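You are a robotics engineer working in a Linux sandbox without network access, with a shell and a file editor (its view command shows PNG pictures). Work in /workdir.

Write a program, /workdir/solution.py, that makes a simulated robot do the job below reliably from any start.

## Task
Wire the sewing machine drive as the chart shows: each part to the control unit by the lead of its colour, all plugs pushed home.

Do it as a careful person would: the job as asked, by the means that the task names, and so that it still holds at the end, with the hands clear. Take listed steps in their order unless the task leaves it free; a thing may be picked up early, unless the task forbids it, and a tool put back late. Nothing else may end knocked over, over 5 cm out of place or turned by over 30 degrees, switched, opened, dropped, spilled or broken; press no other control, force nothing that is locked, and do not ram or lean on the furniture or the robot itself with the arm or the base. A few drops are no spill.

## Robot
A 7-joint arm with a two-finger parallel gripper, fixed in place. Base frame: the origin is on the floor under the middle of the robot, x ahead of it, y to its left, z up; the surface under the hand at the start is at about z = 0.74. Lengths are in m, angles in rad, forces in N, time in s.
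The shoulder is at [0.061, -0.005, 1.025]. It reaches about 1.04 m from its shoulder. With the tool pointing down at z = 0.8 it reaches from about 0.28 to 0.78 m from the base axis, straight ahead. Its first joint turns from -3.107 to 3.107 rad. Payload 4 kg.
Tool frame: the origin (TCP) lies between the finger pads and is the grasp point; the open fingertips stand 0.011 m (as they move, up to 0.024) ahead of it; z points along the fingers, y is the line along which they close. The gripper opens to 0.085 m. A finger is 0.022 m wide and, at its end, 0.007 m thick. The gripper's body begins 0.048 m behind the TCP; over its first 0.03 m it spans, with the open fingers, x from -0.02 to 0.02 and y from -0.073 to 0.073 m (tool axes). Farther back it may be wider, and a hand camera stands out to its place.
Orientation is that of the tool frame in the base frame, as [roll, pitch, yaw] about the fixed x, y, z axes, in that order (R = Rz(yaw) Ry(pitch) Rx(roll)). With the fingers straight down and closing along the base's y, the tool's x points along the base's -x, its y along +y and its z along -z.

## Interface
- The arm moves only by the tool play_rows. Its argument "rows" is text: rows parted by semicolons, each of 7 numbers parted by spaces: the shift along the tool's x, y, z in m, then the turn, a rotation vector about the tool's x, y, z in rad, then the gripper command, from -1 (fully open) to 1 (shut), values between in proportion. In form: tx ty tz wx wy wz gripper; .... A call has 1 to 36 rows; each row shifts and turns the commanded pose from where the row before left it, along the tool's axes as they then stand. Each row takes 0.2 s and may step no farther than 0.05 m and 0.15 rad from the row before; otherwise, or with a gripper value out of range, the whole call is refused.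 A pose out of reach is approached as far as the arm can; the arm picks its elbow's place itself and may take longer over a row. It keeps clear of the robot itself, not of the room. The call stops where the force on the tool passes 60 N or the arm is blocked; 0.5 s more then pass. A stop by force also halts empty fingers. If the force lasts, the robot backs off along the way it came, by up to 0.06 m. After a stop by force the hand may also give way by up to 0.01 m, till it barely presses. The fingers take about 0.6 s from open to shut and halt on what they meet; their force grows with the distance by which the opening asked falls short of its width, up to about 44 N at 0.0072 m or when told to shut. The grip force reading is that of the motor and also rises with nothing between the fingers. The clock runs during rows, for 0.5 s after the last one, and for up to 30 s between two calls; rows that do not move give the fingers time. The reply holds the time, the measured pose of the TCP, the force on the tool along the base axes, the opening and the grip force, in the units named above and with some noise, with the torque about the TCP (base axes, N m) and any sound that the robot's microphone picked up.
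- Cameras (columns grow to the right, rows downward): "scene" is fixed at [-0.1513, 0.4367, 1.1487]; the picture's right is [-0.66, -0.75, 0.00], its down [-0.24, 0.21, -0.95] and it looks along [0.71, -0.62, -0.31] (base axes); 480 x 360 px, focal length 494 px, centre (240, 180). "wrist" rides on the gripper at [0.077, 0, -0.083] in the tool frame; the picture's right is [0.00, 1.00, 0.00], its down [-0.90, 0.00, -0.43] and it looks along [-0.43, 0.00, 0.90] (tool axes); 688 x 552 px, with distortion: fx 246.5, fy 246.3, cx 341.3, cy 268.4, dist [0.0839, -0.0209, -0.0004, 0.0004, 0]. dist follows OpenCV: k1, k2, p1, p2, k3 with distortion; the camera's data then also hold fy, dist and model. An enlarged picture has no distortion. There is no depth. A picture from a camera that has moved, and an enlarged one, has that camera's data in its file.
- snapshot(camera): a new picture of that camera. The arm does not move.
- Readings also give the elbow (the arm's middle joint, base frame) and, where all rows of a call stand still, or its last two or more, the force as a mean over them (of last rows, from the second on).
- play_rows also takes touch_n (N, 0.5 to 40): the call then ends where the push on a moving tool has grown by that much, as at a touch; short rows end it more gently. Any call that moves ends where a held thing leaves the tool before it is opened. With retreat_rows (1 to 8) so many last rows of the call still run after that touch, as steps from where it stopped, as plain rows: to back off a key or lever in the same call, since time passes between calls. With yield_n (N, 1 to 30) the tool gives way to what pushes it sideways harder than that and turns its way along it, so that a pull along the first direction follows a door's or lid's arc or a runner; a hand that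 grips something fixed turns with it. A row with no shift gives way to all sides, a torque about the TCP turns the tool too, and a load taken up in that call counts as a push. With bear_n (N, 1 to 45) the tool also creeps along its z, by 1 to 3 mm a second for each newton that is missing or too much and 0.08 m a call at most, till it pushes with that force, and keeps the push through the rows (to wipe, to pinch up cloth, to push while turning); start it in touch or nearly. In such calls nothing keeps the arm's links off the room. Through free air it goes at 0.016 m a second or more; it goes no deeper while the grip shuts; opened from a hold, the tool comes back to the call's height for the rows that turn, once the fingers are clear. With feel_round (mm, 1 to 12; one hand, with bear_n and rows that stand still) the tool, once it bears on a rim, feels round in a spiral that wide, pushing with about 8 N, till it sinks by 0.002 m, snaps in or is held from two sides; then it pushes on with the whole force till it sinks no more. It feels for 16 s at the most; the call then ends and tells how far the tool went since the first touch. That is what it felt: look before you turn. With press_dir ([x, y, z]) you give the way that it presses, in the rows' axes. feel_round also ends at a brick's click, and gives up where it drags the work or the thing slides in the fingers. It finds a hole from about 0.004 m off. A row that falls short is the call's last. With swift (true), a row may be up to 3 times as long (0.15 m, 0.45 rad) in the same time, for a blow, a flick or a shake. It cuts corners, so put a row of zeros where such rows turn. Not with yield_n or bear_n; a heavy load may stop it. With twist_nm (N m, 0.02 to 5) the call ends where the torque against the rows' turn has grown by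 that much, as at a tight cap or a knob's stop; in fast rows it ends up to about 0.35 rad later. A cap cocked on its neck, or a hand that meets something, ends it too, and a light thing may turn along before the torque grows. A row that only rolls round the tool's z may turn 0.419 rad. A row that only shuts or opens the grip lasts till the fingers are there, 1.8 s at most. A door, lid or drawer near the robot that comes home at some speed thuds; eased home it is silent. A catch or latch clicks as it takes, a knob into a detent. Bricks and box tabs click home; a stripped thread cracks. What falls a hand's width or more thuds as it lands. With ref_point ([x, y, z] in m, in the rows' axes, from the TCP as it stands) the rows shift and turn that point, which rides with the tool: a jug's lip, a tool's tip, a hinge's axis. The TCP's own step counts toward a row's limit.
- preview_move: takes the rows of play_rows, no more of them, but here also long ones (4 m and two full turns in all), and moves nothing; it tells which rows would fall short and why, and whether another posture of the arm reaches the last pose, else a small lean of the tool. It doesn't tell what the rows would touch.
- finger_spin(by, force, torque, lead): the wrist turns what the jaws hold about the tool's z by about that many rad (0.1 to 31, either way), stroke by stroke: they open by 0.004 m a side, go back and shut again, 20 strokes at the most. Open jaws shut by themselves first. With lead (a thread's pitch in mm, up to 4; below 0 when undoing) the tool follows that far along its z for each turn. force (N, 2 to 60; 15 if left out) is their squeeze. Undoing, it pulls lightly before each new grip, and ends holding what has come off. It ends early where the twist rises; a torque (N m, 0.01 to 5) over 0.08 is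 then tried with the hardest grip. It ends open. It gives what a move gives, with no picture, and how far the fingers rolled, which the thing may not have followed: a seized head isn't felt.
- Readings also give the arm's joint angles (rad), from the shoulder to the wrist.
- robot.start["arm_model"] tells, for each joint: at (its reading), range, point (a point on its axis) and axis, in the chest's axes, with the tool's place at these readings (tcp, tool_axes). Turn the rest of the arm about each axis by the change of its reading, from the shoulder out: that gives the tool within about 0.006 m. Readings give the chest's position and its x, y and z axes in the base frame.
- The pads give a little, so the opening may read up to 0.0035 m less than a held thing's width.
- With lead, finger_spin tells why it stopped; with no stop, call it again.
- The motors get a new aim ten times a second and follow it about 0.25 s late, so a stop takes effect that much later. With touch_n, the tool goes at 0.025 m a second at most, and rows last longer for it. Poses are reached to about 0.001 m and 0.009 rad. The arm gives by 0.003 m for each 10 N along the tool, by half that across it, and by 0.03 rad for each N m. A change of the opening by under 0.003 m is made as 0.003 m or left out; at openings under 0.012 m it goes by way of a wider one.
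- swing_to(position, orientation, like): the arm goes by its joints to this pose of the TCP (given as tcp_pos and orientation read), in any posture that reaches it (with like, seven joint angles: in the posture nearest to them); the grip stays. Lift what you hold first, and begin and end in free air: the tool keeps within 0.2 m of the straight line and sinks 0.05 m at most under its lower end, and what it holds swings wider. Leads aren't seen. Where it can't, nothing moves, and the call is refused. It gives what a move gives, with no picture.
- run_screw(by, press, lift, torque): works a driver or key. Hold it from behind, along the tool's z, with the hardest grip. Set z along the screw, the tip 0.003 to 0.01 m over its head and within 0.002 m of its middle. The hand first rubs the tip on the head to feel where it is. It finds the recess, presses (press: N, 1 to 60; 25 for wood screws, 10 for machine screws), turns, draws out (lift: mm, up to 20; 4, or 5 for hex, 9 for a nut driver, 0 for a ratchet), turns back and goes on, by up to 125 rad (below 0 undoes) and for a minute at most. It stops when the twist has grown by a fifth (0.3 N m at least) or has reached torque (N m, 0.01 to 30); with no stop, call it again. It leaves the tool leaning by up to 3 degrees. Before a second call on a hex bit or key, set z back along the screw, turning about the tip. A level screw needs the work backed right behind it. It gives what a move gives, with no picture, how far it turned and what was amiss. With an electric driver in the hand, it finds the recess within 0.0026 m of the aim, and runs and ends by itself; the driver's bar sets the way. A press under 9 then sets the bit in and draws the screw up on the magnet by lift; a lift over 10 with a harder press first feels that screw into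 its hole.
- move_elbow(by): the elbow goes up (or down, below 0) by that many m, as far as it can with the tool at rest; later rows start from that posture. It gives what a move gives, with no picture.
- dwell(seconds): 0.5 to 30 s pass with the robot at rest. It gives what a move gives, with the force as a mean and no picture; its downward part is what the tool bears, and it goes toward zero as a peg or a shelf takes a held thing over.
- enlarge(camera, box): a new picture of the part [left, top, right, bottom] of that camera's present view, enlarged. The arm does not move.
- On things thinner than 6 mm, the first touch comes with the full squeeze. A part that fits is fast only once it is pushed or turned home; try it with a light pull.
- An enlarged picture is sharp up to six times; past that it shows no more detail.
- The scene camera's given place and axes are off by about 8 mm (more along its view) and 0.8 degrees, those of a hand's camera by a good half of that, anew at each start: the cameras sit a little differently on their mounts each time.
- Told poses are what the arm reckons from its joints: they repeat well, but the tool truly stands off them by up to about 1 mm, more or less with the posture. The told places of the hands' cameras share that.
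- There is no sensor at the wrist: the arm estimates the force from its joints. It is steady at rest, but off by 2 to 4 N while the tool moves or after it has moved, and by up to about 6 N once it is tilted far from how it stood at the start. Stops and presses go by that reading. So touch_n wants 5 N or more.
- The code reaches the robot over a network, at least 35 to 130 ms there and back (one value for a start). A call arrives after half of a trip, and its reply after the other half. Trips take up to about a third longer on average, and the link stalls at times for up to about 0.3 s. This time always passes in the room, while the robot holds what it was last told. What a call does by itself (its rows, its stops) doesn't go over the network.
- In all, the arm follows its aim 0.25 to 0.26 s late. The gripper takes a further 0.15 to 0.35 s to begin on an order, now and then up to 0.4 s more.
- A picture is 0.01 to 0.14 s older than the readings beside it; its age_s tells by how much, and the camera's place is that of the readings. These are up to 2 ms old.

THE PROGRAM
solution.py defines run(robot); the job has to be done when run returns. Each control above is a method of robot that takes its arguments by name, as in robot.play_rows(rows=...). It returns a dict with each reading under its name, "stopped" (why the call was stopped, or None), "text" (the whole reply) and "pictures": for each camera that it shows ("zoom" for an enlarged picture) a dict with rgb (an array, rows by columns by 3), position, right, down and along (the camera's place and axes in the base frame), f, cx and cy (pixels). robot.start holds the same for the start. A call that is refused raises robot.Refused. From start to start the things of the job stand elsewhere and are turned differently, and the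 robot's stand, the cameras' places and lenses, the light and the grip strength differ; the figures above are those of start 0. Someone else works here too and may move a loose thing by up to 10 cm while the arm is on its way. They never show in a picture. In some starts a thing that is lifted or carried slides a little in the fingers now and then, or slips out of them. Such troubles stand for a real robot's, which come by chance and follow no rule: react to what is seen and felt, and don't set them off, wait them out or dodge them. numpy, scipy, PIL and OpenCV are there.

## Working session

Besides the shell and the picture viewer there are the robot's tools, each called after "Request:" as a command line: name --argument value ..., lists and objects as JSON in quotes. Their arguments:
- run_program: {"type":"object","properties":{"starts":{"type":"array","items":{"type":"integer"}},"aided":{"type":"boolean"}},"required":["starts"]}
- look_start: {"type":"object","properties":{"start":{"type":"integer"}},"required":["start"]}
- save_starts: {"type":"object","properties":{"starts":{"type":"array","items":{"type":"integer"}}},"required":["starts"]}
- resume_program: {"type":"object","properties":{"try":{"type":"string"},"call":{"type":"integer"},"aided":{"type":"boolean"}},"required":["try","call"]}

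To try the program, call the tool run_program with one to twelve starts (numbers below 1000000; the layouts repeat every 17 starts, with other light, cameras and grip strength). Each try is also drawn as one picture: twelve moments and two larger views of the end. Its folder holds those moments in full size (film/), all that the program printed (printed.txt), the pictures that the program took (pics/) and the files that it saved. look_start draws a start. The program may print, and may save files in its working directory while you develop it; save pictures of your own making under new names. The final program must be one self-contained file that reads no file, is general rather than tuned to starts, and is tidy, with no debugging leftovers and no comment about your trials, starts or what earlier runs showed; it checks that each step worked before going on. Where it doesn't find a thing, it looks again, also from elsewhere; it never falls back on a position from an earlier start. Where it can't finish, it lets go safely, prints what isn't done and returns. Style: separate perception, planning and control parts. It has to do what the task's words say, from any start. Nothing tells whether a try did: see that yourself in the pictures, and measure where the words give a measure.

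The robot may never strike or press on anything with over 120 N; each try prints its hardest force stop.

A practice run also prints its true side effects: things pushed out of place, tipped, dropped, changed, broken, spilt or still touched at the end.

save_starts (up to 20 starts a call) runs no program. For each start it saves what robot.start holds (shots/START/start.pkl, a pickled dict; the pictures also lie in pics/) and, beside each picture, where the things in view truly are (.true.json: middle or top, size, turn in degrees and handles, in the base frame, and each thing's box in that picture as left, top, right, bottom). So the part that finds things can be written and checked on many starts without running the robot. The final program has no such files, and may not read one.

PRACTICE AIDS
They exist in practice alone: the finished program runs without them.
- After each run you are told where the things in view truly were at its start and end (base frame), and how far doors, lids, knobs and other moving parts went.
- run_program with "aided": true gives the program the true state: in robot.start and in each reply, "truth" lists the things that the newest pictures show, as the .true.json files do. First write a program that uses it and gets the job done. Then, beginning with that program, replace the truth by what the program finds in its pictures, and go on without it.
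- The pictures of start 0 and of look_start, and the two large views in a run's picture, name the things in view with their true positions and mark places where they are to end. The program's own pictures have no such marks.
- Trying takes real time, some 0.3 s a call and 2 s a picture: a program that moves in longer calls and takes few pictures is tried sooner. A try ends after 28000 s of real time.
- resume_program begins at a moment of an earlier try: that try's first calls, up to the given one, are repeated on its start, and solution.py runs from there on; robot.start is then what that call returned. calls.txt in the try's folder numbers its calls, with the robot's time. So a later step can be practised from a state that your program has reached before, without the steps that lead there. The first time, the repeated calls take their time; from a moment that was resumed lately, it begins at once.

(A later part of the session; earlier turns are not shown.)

View /workdir/dev/m1.png

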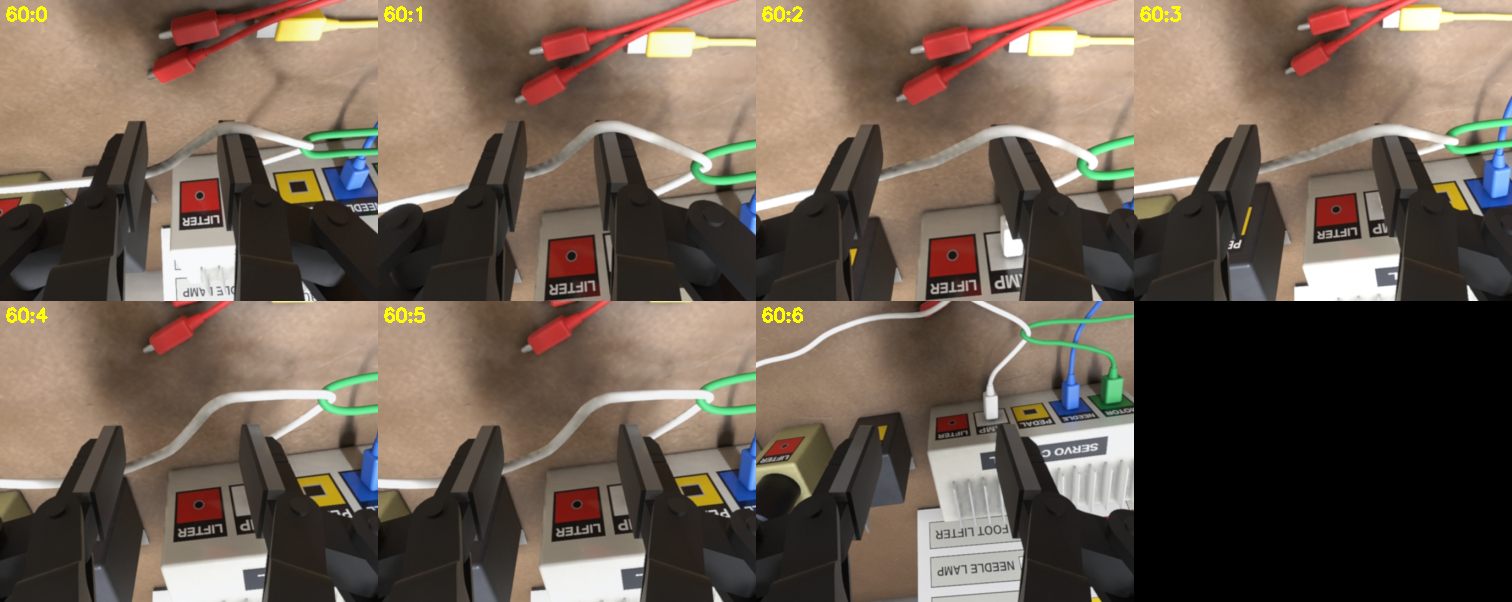

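```bash
cd /workdir; ls; ls src; wc -l src/*; cat build.sh final.sh; cat src/d_arm.py
```

```text
__pycache__
build.sh
dev
final.sh
pics
runs
shots
solution.py
src
src_025
src_027
src_034
start0
a_base.py
b1_view.py
b2_labels.py
b3_plugs.py
c_plan.py
d_arm.py
e1_sockets.py
e2_job.py
  150 src/a_base.py
   89 src/b1_view.py
  168 src/b2_labels.py
  404 src/b3_plugs.py
  386 src/c_plan.py
  159 src/d_arm.py
   71 src/e1_sockets.py
  386 src/e2_job.py
 1813 total
#!/bin/bash
# build.sh [extra files appended for practice]
cd /workdir; cat src/[a-z]*.py "$@" > solution.py; python -m py_compile solution.py
#!/bin/bash
# the final file: the sources without their practice lines
cd /workdir; cat src/[a-z]*.py | grep -vE '^\s*(log|keep|report)\(|# DBG$' > solution.py; python -m py_compile solution.py


# --------------------------------------------------------------------------------------------
# Control: the arm and its camera
# --------------------------------------------------------------------------------------------

class Arm:
    """Moves the tool to poses in the base frame. Rows are reckoned from the measured pose."""

    def __init__(self, robot):
        self.robot = robot
        self.reading = robot.start
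        self.opening = FULL_OPENING
        self.snaps = 0

    @property
    def pose(self):
        axes = Rotation.from_euler("xyz", self.reading["orientation"]).as_matrix()
        return Pose(np.array(self.reading["tcp_pos"], float), axes)

    @property
    def force(self):
        return np.array(self.reading.get("mean force", self.reading["ft_force"]), float)

    @property
    def width(self):
        return self.reading["grip_width"]

    def _rows(self, poses):
        rows, last = [], self.pose
        jaws = 1 - 2 * self.opening / FULL_OPENING
        for pose in poses:
            row = [*last.to_local(pose.p), *turn_between(last.R, pose.R), jaws]
            rows.append(" ".join(f"{value:.6f}" for value in row))
            last = pose
        return "; ".join(rows)

    def _path(self, waypoints, stride):
        poses = [self.pose]
        for waypoint in waypoints:
            poses += steps_between(poses[-1], waypoint, stride)
        return poses[1:]

    def reaches(self, *waypoints):
        poses = self._path(waypoints, 0.045)
        keep = np.unique(np.linspace(0, len(poses) - 1, 12).round().astype(int))
        return "would fall short" not in self.robot.preview_move(rows=self._rows([poses[i] for i in keep]))

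    def move(self, *waypoints, stride=0.04, rest=0, **options):
        """Goes through the waypoints. Returns why it stopped early, or None."""
        poses = self._path(waypoints, stride)
        poses += poses[-1:] * rest
        for first in range(0, len(poses), 36):
            part = poses[first:first + 36]
            self.reading = self.robot.play_rows(rows=self._rows(part), **options)
            self.snaps += "snap" in self.reading["text"].partition("heard:")[2].split("\n")[0]
            reason = self.reading["stopped"] or (OUT_OF_REACH in self.reading["text"] and OUT_OF_REACH)
            if reason:
                log("     stop:", reason[:70], ";", "" if "as was asked" in reason and "touch_n" in options and options["touch_n"] < 9 else (self.reading["joint angles"], self.reading["tcp_pos"], self.reading["orientation"], self.reading["ft_force"], self.width))
                return reason
        return None

    def arrive(self, tool):
        """A short, gentle move that is repeated until the tool stands just there."""
        for _ in range(3):
            reason = self.move(tool, stride=0.01, rest=1, touch_n=12)
            if reason or np.linalg.norm(self.pose.p - tool.p) < 0.0005:
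                break
        return reason

    def feel_in(self, way):
        """Bears on what lies this way and feels round for a hole."""
        self.move(self.pose, rest=2, bear_n=12, press_dir=(way @ self.pose.R).tolist(), feel_round=4)

    def push(self, way, unloaded, most_force, most_travel):
        """Pushes step by step up to the force, or until the wrist gives way, and eases off. Returns the last force.

        Each step also takes back what the load has bent the tool off its line. Once a snap is
        heard, a little more force than it took is enough.
        """
        start, snaps, asked, forces, travels = self.pose, self.snaps, np.zeros(6), [0, 0], [0, 0]
        while forces[-1] < most_force and travels[-1] < most_travel and len(forces) < 24:
            stride = 0.004 if forces[-1] < 30 else 0.0028
            aim = start.p + (travels[-1] + stride) * way + 0.2 * stride * ramp(forces[-1], 10, 20) * UP
            step = np.append(aim - self.pose.p, 0.8 * self.pose.R @ turn_between(self.pose.R, start.R))
            asked += step
            if self.move(Pose(self.pose.p + step[:3], turn(step[3:]) @ self.pose.R), rest=2):
                return forces[-1]
            if self.snaps > snaps:
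                most_force, snaps = min(most_force, max(forces) + 14), np.inf
            forces.append(-(self.force - unloaded) @ way)
            travels.append((self.pose.p - start.p) @ way)
            if forces[-1] > 15 and forces[-1] - forces[-3] < 2.5 and travels[-1] - travels[-3] < 0.0012:
                break
        log("       push", *["%.1f:%.0f" % (t * 1000, f) for t, f in zip(travels[2:], forces[2:])], "/", ((self.pose.p - start.p) * 1000).round(1)[2], self.reading["joint angles"])
        eased = Pose(self.pose.p + travels[-1] * way - asked[:3], turn(-asked[3:]) @ self.pose.R)
        self.move(eased, stride=0.01, rest=1)
        return forces[-1]

    def set_opening(self, opening):
        self.opening = opening
        self.reading = self.robot.play_rows(rows=self._rows([self.pose]))

    def _swing(self, joints):
        start = self.robot.start
        model = start["arm_model"]
        pose = Pose(np.array(model["tcp"]), np.array(model["tool_axes"]).T)
        for point, axis, at, angle in reversed(list(zip(model["point"], model["axis"], model["at"], joints))):
            rotation = turn(np.array(axis) * (angle - at))
            pose = Pose(point + rotation @ (pose.p - point), rotation @ pose.R)
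        pose = Pose(np.array(start["chest position"]), np.array(start["chest axes"]).T) @ pose
        self.reading = self.robot.swing_to(
            position=pose.p.tolist(), orientation=Rotation.from_matrix(pose.R).as_euler("xyz").tolist(),
            like=[float(angle) for angle in joints])

    @property
    def cramped(self):
        """Whether the wrist has turned over or the elbow has wandered, so that reach is lost."""
        joints = self.reading["joint angles"]
        return joints[5] > 0 or joints[2] < -1.35

    def take_posture(self, bearing):
        """Takes the posture whose last joint is mid-range while the tool heads away from the robot.

        The wrist is turned over while it is straight, high above the table.
        """
        self.move(Pose(np.append(self.pose.p[:2], max(self.pose.p[2], 1.05)), self.pose.R),
                  Pose(np.append(SHOULDER, 1.09) + 0.36 * direction(bearing), self.pose.R))
        joints = self.reading["joint angles"]
        posture = [-bearing - 0.48, 0.27, -1.14, 1.57, -2.9, -1.46, -0.26]
        if joints[5] > 0:
            self._swing([*joints[:5], 0.1, joints[6]])
            self._swing([*posture[:5], -0.1, posture[6]])
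        self._swing(posture)


class Eye:
    """Takes enlarged pictures with the hand's camera."""

    def __init__(self, arm):
        self.arm = arm
        self.mount = np.zeros(6)

    def enlarge(self, box):
        reply = self.arm.robot.enlarge(camera="wrist", box=[int(round(edge)) for edge in box])
        return View(reply["pictures"]["zoom"], self.mount)

    def look_at(self, points):
        """A picture that is just large enough to show the points."""
        lens = self.arm.robot.start["pictures"]["wrist"]
        local = (self.arm.pose @ Pose(CAMERA_PLACE, CAMERA_AXES).nudged(self.mount)).to_local(points)
        flat = local[:, :2] / np.maximum(local[:, 2:], 0.02)
        radius = np.minimum((flat ** 2).sum(1, keepdims=True), 2.5)
        pixels = flat * (1 + 0.0839 * radius - 0.0209 * radius ** 2) * lens["f"] + [lens["cx"], lens["cy"]]
        size = np.array(lens["rgb"].shape[1::-1])
        low, high = np.clip(pixels.min(0), 0, size), np.clip(pixels.max(0), 0, size)
        half = size / 2 * np.clip(np.max((high - low) / size), 1 / 6, 1)
        middle = np.clip((low + high) / 2, half, size - half)
        return self.enlarge([*(middle - half), *(middle + half)])
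```

```bash
cd /workdir; cat src/e2_job.py
```

```text
class Wiring:
    """Fills the sockets one by one."""

    MOST_STEPS = 70

    def __init__(self, arm, eye, row, sockets):
        self.arm, self.eye, self.row, self.sockets = arm, eye, row, sockets
        self.filled = {}
        self.home = {}
        self.tries = dict.fromkeys(COLOURS, 0)
        self.rightings = dict.fromkeys(COLOURS, 0)
        self.failed_grips = []
        self.doubted = set()
        self.table = None
        self.held = None
        self.leash = None

    @property
    def seated(self):
        return [seated_pose(socket) for socket in self.filled.values()]

    def anchor(self, colour):
        """The plug of this lead that is in its socket, if any."""
        return next((seated_pose(socket) for key, socket in self.filled.items() if key[0] == colour), None)

    def before(self, key, distance):
        """The tool pose that has the held plug so far before its place in the socket, and a little higher."""
        socket = self.sockets[key]
        tool = inserting_pose(key[0], socket, self.held).shifted(socket.R @ [-distance, 0, 0.015])
        return tool.shifted(out_of_reach(tool, 0.01))

    # ---- moves

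    def travel(self, tool, height=0.11, rest=1, by_feel=False):
        """Goes up, across and down, without drawing a leash taut."""
        start = self.arm.pose
        route = clear_route(start, [at_height(start, height), at_height(tool, height), tool], self.arm.width, self.row)
        if self.leash:
            route = self.leash.limit(route)
        reason = self.arm.move(*route, rest=rest, **({"touch_n": 14} if by_feel or self.leash else {}))
        if reason:
            raise Setback(reason)

    def haul(self, tool, high, low, by_feel=True):
        """Takes the held thing high over the other leads. If its cable snags, it is drawn along low instead."""
        try:
            self.travel(tool, high, by_feel=by_feel)
        except Setback:
            log("   low carry")
            self.arm.move(at_height(self.arm.pose.shifted(-0.06 * UP), 0.06))
            self.travel(tool, low, by_feel=True)

    def release(self, opening):
        """Opens and draws the fingers out along themselves, wider once they are up, so that no cable comes along."""
        arm = self.arm
        arm.set_opening(opening)
        self.held = self.leash = None
        arm.move(arm.pose.shifted(-0.015 * arm.pose.R[:, 2]), stride=0.008)
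        arm.opening = IDLE_OPENING
        arm.move(kept_clear(arm.pose.shifted(-0.05 * arm.pose.R[:, 2]), arm.opening, self.row, 0.002), stride=0.0125)

    # ---- looking

    def survey(self):
        sides = [-0.3, 0.0, 0.3]
        if self.row.to_local(self.arm.pose.p)[1] > 0:
            sides.reverse()
        views = []
        for side in sides:
            self.travel(survey_viewpoint(self.row, side), 0.2)
            views.append(self.eye.enlarge([150, 0, 538, 311]))
        self.table = Survey(views, self.row, self.filled)
        log("survey t=%.0f" % self.arm.reading["clock"], *[c[0] + str([(*(self.row.to_local(p.p)[:2] * 1000).round().astype(int).tolist(), round(np.degrees(wrap(p.heading - self.row.heading)))) for p in v]).replace(" ", "") for c, v in self.table.plugs.items() if v], self.arm.reading["joint angles"])
        keep(self.table)

    def look_at(self, thing, lean, above_fingers, half):
        for tool in close_viewpoints(thing, lean, above_fingers, self.arm.width, self.row):
            if self.arm.reaches(at_height(tool, 0.11), tool):
                self.travel(tool, rest=2)
                return self.eye.look_at(box_corners(thing, half))
        raise Setback("no place to look from")

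    def look_at_plug(self, colour, plug):
        """The plug's full pose, or None if it doesn't show well, and a view of it from straight above."""
        above = self.look_at(plug, 0, 0.44, [0.05, 0.04, 0.005])
        found = plug_near(above, colour, plug, self.seated)
        if found is None:
            log("   unseen")
            return None, above
        plug = fit_plug([above], colour, found, [0.01, 0.01, 0.0005, 0.05, 0.05, 0.3])[0]
        plug = level_pose(plug.p, plug.heading)
        aslant = self.look_at(plug, LEAN, 0.05, [0.045, 0.035, 0.005])
        return measure_plug([above, aslant], colour, plug, self.seated), above

    def look_at_cable(self, spot):
        """A view of the place from straight above, and one from beside that."""
        above = self.look_at(spot, 0, 0.44, [0.055, 0.055, 0.005])
        self.travel(second_viewpoint(self.arm.pose, spot, self.arm.width, self.row), rest=2)
        return above, self.eye.look_at(box_corners(spot.shifted(0.025 * UP), [0.045, 0.045, 0.025]))

    def gap_at(self, key):
        plug = seated_pose(self.sockets[key])
        tool = viewpoint(plug.p, tool_axes(plug.heading, 0.15), 0.19, 0.05)
        self.travel(kept_clear(tool, self.arm.width, self.row, 0.008), 0.1, rest=2)
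        return measure_gap(self.eye.look_at(box_corners(plug, [0.035, 0.025, 0.01])), key[0], self.sockets[key])

    def look_in_hand(self, key, roll):
        """Brings what is known of the held plug up to date, from two looks on the last stretch to the socket."""
        looks = []
        for distance in (0.12, 0.06):
            self.travel(self.before(key, distance), 0, rest=2, by_feel=True)
            view = self.eye.look_at(box_corners(self.arm.pose @ self.held, [0.031, 0.012, 0.008]))
            looks.append((view, self.arm.pose))
        held = measure_held_plug(looks, key[0], self.held, roll)
        if held is None:
            raise Setback("the plug isn't in the fingers as it should be")
        self.held = held

    # ---- handling

    def choose(self, grasps, most_cost):
        """The best grip that the arm can reach, or None. One like a grip that has failed counts for less."""
        for cost, grasp in ranked(grasps, self.failed_grips)[:40]:
            if cost < most_cost and self.arm.reaches(at_height(grasp.tool, 0.09), grasp.tool):
                return grasp
        return None

    def grip(self, grasp, fits):
        """Comes down by feel and shuts the fingers, whose opening then has to fit."""
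        arm = self.arm
        self.failed_grips.append(grasp.tool)
        arm.opening = grasp.opening
        self.travel(grasp.tool.shifted(-0.025 * grasp.tool.R[:, 2]), 0.09)
        arm.arrive(grasp.tool.shifted(-0.02 * grasp.tool.R[:, 2]))
        unloaded = arm.force
        if arm.move(grasp.tool, stride=0.005, rest=1, touch_n=8):
            arm.move(arm.pose.shifted(UP * (0.001 + 0.0003 * max(0, arm.force[2] - unloaded[2]))), rest=1)
        log("   grasp cost %.0f direct %s open %.0f" % (grasp.cost, grasp.fit_to_insert, grasp.opening * 1000), "tilt", np.degrees(heading_and_tilt(grasp.tool)[1]).round(), "down", (arm.force - unloaded).round(), ((arm.pose.p - grasp.tool.p) * 1000).round(1))
        if arm.pose.p[2] > grasp.tool.p[2] + 0.0065:
            raise Setback("something is in the fingers' way")
        arm.set_opening(0.0)
        log("   width %.1f" % (arm.width * 1000))
        if not fits(arm.width):
            raise Setback(f"the fingers closed to {arm.width * 1000:.1f} mm")
        self.failed_grips.pop()

    def take_up(self, colour, thing, behind, trail):
        """Notes the pose of what is held, how far behind it the cable leaves, and how much cable trails."""
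        anchor = self.anchor(colour)
        self.held = thing
        if anchor is not None:
            span = CABLE_SPAN + PLUG_TAIL - behind - trail
            self.leash = Leash(anchor.to_parent([-PLUG_TAIL, 0, 0]), thing.to_parent([-behind, 0, 0]), span)

    def slide_out(self, view, plug):
        """Frees the gripped plug from a cable that lies across it."""
        slide = way_out(view, plug)
        if slide:
            log("   slide", slide)
            tool = self.arm.pose.shifted(slide * direction(plug.heading) + 0.004 * UP)
            self.arm.move(kept_clear(tool, self.arm.width, self.row, 0.002), stride=0.005, touch_n=8)

    def put_down(self, place, height=0.09):
        """Lays what the hand holds at the place, or as near to it as the cable comes."""
        arm = self.arm
        opening = arm.width + 0.008
        tool = kept_clear(off_table(place @ self.held.inverse(), opening), opening, self.row, 0.008)
        log("   put down at", (self.row.to_local(place.p) * 1000).round(), round(np.degrees(wrap(place.heading - self.row.heading))), "roll %.0f" % np.degrees(place.roll))
        try:
            self.haul(tool.shifted(UP * 0.025), height, 0.05)
        except Setback:
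            below = Pose(np.append(arm.pose.p[:2], tool.p[2]), arm.pose.R)
            tool = kept_clear(off_table(below, opening), opening, self.row, 0.008)
        arm.move(tool, stride=0.005, touch_n=6)
        self.release(opening)

    def lay_aside(self, least_move=0.04):
        """Lays the held plug in a free place near by."""
        plug = self.arm.pose @ self.held
        place = free_place(self.table, plug.p, self.leash, least_move=least_move)
        self.put_down(laid_at(place, plug, self.arm.pose, plug_swing(plug, self.row)))

    def lay_flat(self, colour):
        """Lays the held plug away from its anchor and turned about, so that its cable rolls it off its edge."""
        plug = self.arm.pose @ self.held
        place = free_place(self.table, plug.p, self.leash, least_move=0.0, least_span=0.22)
        swing = righting_swing(place, self.leash, self.row, self.rightings[colour])
        self.rightings[colour] += 1
        self.put_down(laid_at(place, plug, self.arm.pose, swing), 0.2)

    def carry(self, key):
        """Takes the plug to its socket, high unless its cable runs under a wired lead."""
        tool = self.before(key, 0.12)
        if any(self.anchor(other) for other in self.table.over[key[0]]):
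            log("   low carry")
            self.travel(tool, 0.12, by_feel=True)
        else:
            self.haul(tool, 0.3 if self.leash else 0.2, 0.12, by_feel=False)

    def insert(self, key):
        """Puts the plug into its socket, feeling round if it meets the rim, and pushes it in."""
        arm, socket, tip = self.arm, self.sockets[key], TIP_LENGTH[key[0]]
        goal, way = inserting_pose(key[0], socket, self.held), socket.R[:, 0]

        def entered():
            return (arm.pose.p - goal.p) @ way > 0.003 - tip

        self.travel(goal.shifted(-(tip + 0.015) * way), 0, by_feel=True)
        reason = arm.arrive(goal.shifted(-(tip + 0.003) * way))
        if reason:
            raise Setback(reason)
        unloaded = arm.force
        snaps = arm.snaps  # DBG
        report = lambda name: log("     " + name, ((arm.pose.p - goal.p) @ socket.R * 1000).round(1), ((arm.force - unloaded) @ socket.R).round(), "SNAP" * (arm.snaps - snaps))  # DBG
        arm.move(goal.shifted(-0.002 * way), stride=0.002, rest=2, touch_n=8)
        report("touch")
        if not entered():
            arm.feel_in(way)
            report("feel")
        if not entered():
            self.doubted.add(key)
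            arm.move(arm.pose.shifted(-0.035 * way), stride=0.01)
            raise Setback("the plug didn't find its socket")
        self.filled[key] = socket
        arm.push(way, unloaded, 37, (goal.p - arm.pose.p) @ way + 0.005)
        report("pushed")
        self.release(arm.width + 0.011)

    def push_from_behind(self, key, tool, gap):
        """Shuts the fingers on the cone, so that they bear on the back of the plug, and pushes. Returns the force."""
        arm, force = self.arm, 0.0
        arm.opening = 0.02
        self.travel(tool.shifted(-0.025 * tool.R[:, 2]), 0.1)
        if not arm.arrive(tool):
            unloaded = arm.force
            snaps = arm.snaps  # DBG
            arm.set_opening(0.0)
            if 0.005 < arm.width < 0.011:
                force = arm.push(self.sockets[key].R[:, 0], unloaded, 48, gap + 0.008)
            log("     behind", arm.width, ((arm.pose.p - tool.p) @ self.sockets[key].R * 1000).round(1), ((arm.force - unloaded) @ self.sockets[key].R).round(), "SNAP" * (arm.snaps - snaps))
        self.release(0.02)
        return force

    # ---- the job

    def secure(self, key):
        """Looks whether the plug is home. If not, pushes with the hand leaning, where the wrist is stronger.

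        A plug that droops seems to stand out a little, so more is allowed once it has borne the full force.
        """
        allowed = max(HOME_GAP, self.home.pop(key, 0) + 0.0004)
        gap = self.gap_at(key)
        for lean, roll in PUSHING_TILTS:
            if gap is None or gap < allowed:
                break
            tool = pushing_pose(self.sockets[key], gap, lean, roll)
            if not out_of_reach(tool).any() and self.arm.reaches(at_height(tool, 0.1), tool):
                allowed = 2 * HOME_GAP if self.push_from_behind(key, tool, gap) > 44 else allowed + 0.0002
                gap = self.gap_at(key)
        log("   RESULT", key, gap and round(gap * 1000, 1))
        if gap is None:
            del self.filled[key]
            raise Setback("the plug isn't in its socket")
        if gap < allowed:
            self.home[key] = gap

    def fetch(self, colour, plug):
        """Draws a plug that can't be gripped, or doesn't show, into the open by its cable."""
        arm, table = self.arm, self.table
        if plug is None:
            course, beyond = table.loose_end(colour, self.anchor(colour))
        else:
            course, beyond = table.trace(colour, cable_start(plug)), BODY_LENGTH / 2 + CONE_LENGTH
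        hold, behind = cable_hold(table, course, 0.065 + 0.025 * (self.tries[colour] % 4) - beyond, self.failed_grips)
        grasp = self.choose(cable_grasps(self.look_at_cable(hold), colour, hold, self.row, self.seated), 280)
        if grasp is None:
            self.failed_grips.append(hold)
            raise Setback("no way to grip the cable")
        trail, end = behind + beyond, (plug or course[0]).p
        log("   cable trail %.3f beyond %.3f height %.3f" % (trail, beyond, grasp.thing.p[2] - TABLE_Z))
        self.grip(grasp, lambda width: 0.0002 < width < 0.007)
        self.take_up(colour, arm.pose.inverse() @ grasp.thing, 0.0, trail)
        place = free_place(table, end, self.leash, trail)
        swing = cable_swing(grasp.thing, place, end, trail, self.leash, self.row)
        self.put_down(laid_at(place, grasp.thing, arm.pose, swing), min(trail + 0.03, 0.25))

    def fill(self, key, rough):
        """Fills the socket, or at least brings its plug to where it can be taken."""
        arm, colour = self.arm, key[0]
        plug, view = self.look_at_plug(colour, rough) if rough else (None, None)
        grasp = plug and self.choose(plug_grasps(view, colour, plug, self.row, self.seated), 220)
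        if grasp is None:
            self.fetch(colour, rough if plug or self.tries[colour] % 3 else None)
            return
        widest = max(BODY_WIDTH[colour], width_across(colour, grasp.askew)) + 0.0015
        self.grip(grasp, lambda width: 0.005 < width < widest)
        roll = roll_in_fingers(colour, grasp.askew, arm.width) if grasp.fit_to_insert else None
        ready = roll is not None and not (roll and colour in FLAT_TIPPED)
        held = arm.pose.inverse() @ (plug if ready else Pose(plug.p, grasp.thing.R))
        self.take_up(colour, squared(held) if ready else held, PLUG_TAIL, 0.0)
        self.slide_out(view, plug)
        if ready:
            self.carry(key)
            self.look_in_hand(key, roll)
            self.insert(key)
            self.tries[colour] = self.rightings[colour] = 0
            self.secure(key)
        elif stands_on_edge(colour, plug):
            self.lay_flat(colour)
        else:
            self.lay_aside()

    def let_go(self):
        """Puts down whatever the hand still holds and lifts it clear."""
        if self.held is not None and self.arm.width > 0.003:
            self.lay_aside(least_move=0)
        else:
            self.release(min(self.arm.width + 0.01, IDLE_OPENING))

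    def step(self):
        """Looks at the table and takes the next plug."""
        self.sockets |= measure_sockets(self.arm, self.eye, self.row, {key: self.sockets[key] for key in self.doubted})
        self.doubted.clear()
        self.survey()
        if self.arm.cramped:
            log("   POSTURE")
            self.arm.take_posture(azimuth(self.row.p))
        colour = next_lead(self.table, self.sockets, self.filled, self.tries)
        empty = [key for key in self.sockets if key[0] == colour and key not in self.filled]
        key, plug = next_plug(self.table, self.sockets, empty, self.tries[colour])
        log("STEP", key)
        self.tries[colour] += 1
        self.fill(key, plug)

    def inspect(self):
        for key in sorted(self.filled, key=lambda key: self.row.to_local(self.sockets[key].p)[1]):
            self.secure(key)

    def recover(self, trouble):
        print(f"Setback: {trouble}")
        log("   SETBACK", trouble, "" if isinstance(trouble, Setback) else traceback.format_exc())
        self.let_go()
        if OUT_OF_REACH in str(trouble):
            self.arm.take_posture(azimuth(self.row.p))

    def run(self):
        """Works until a last look at all the plugs finds them home, or the steps are used up."""
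        inspections = 0
        for _ in range(self.MOST_STEPS):
            try:
                if len(self.filled) < len(self.sockets):
                    self.step()
                    continue
                self.inspect()
                inspections += 1
                if len(self.home) == len(self.sockets) or inspections == 3:
                    break
            except (*TROUBLES, self.arm.robot.Refused) as trouble:
                self.recover(trouble)
        with suppress(Setback):
            self.travel(survey_viewpoint(self.row, 0.0), 0.2)
        self.survey()  # DBG


def run(robot):
    arm = Arm(robot)
    eye = Eye(arm)
    home = {}
    try:
        arm.take_posture(0.2)
        row, sockets = find_sockets(arm, eye)
        pickle.dump((eye.mount,(row.p,row.R),{k:(v.p,v.R) for k,v in sockets.items()}),open('row.pkl','wb'))  # DBG
        log("mount", eye.mount, len(sockets), "sockets")
        wiring = Wiring(arm, eye, row, sockets)
        home = wiring.home
        arm.set_opening(IDLE_OPENING)
        wiring.run()
    except (*TROUBLES, robot.Refused) as trouble:
        print(f"Stopped: {trouble}")
        log("   STOPPED", traceback.format_exc())
        arm.set_opening(min(arm.width + 0.01, FULL_OPENING))
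        arm.move(at_height(arm.pose, 0.2), touch_n=14)
    missing = [f"{colour} at the {end}" for colour in COLOURS for end in ENDS if (colour, end) not in home]
    print("Not home: " + ", ".join(missing) if missing else "All ten plugs are home.")
```

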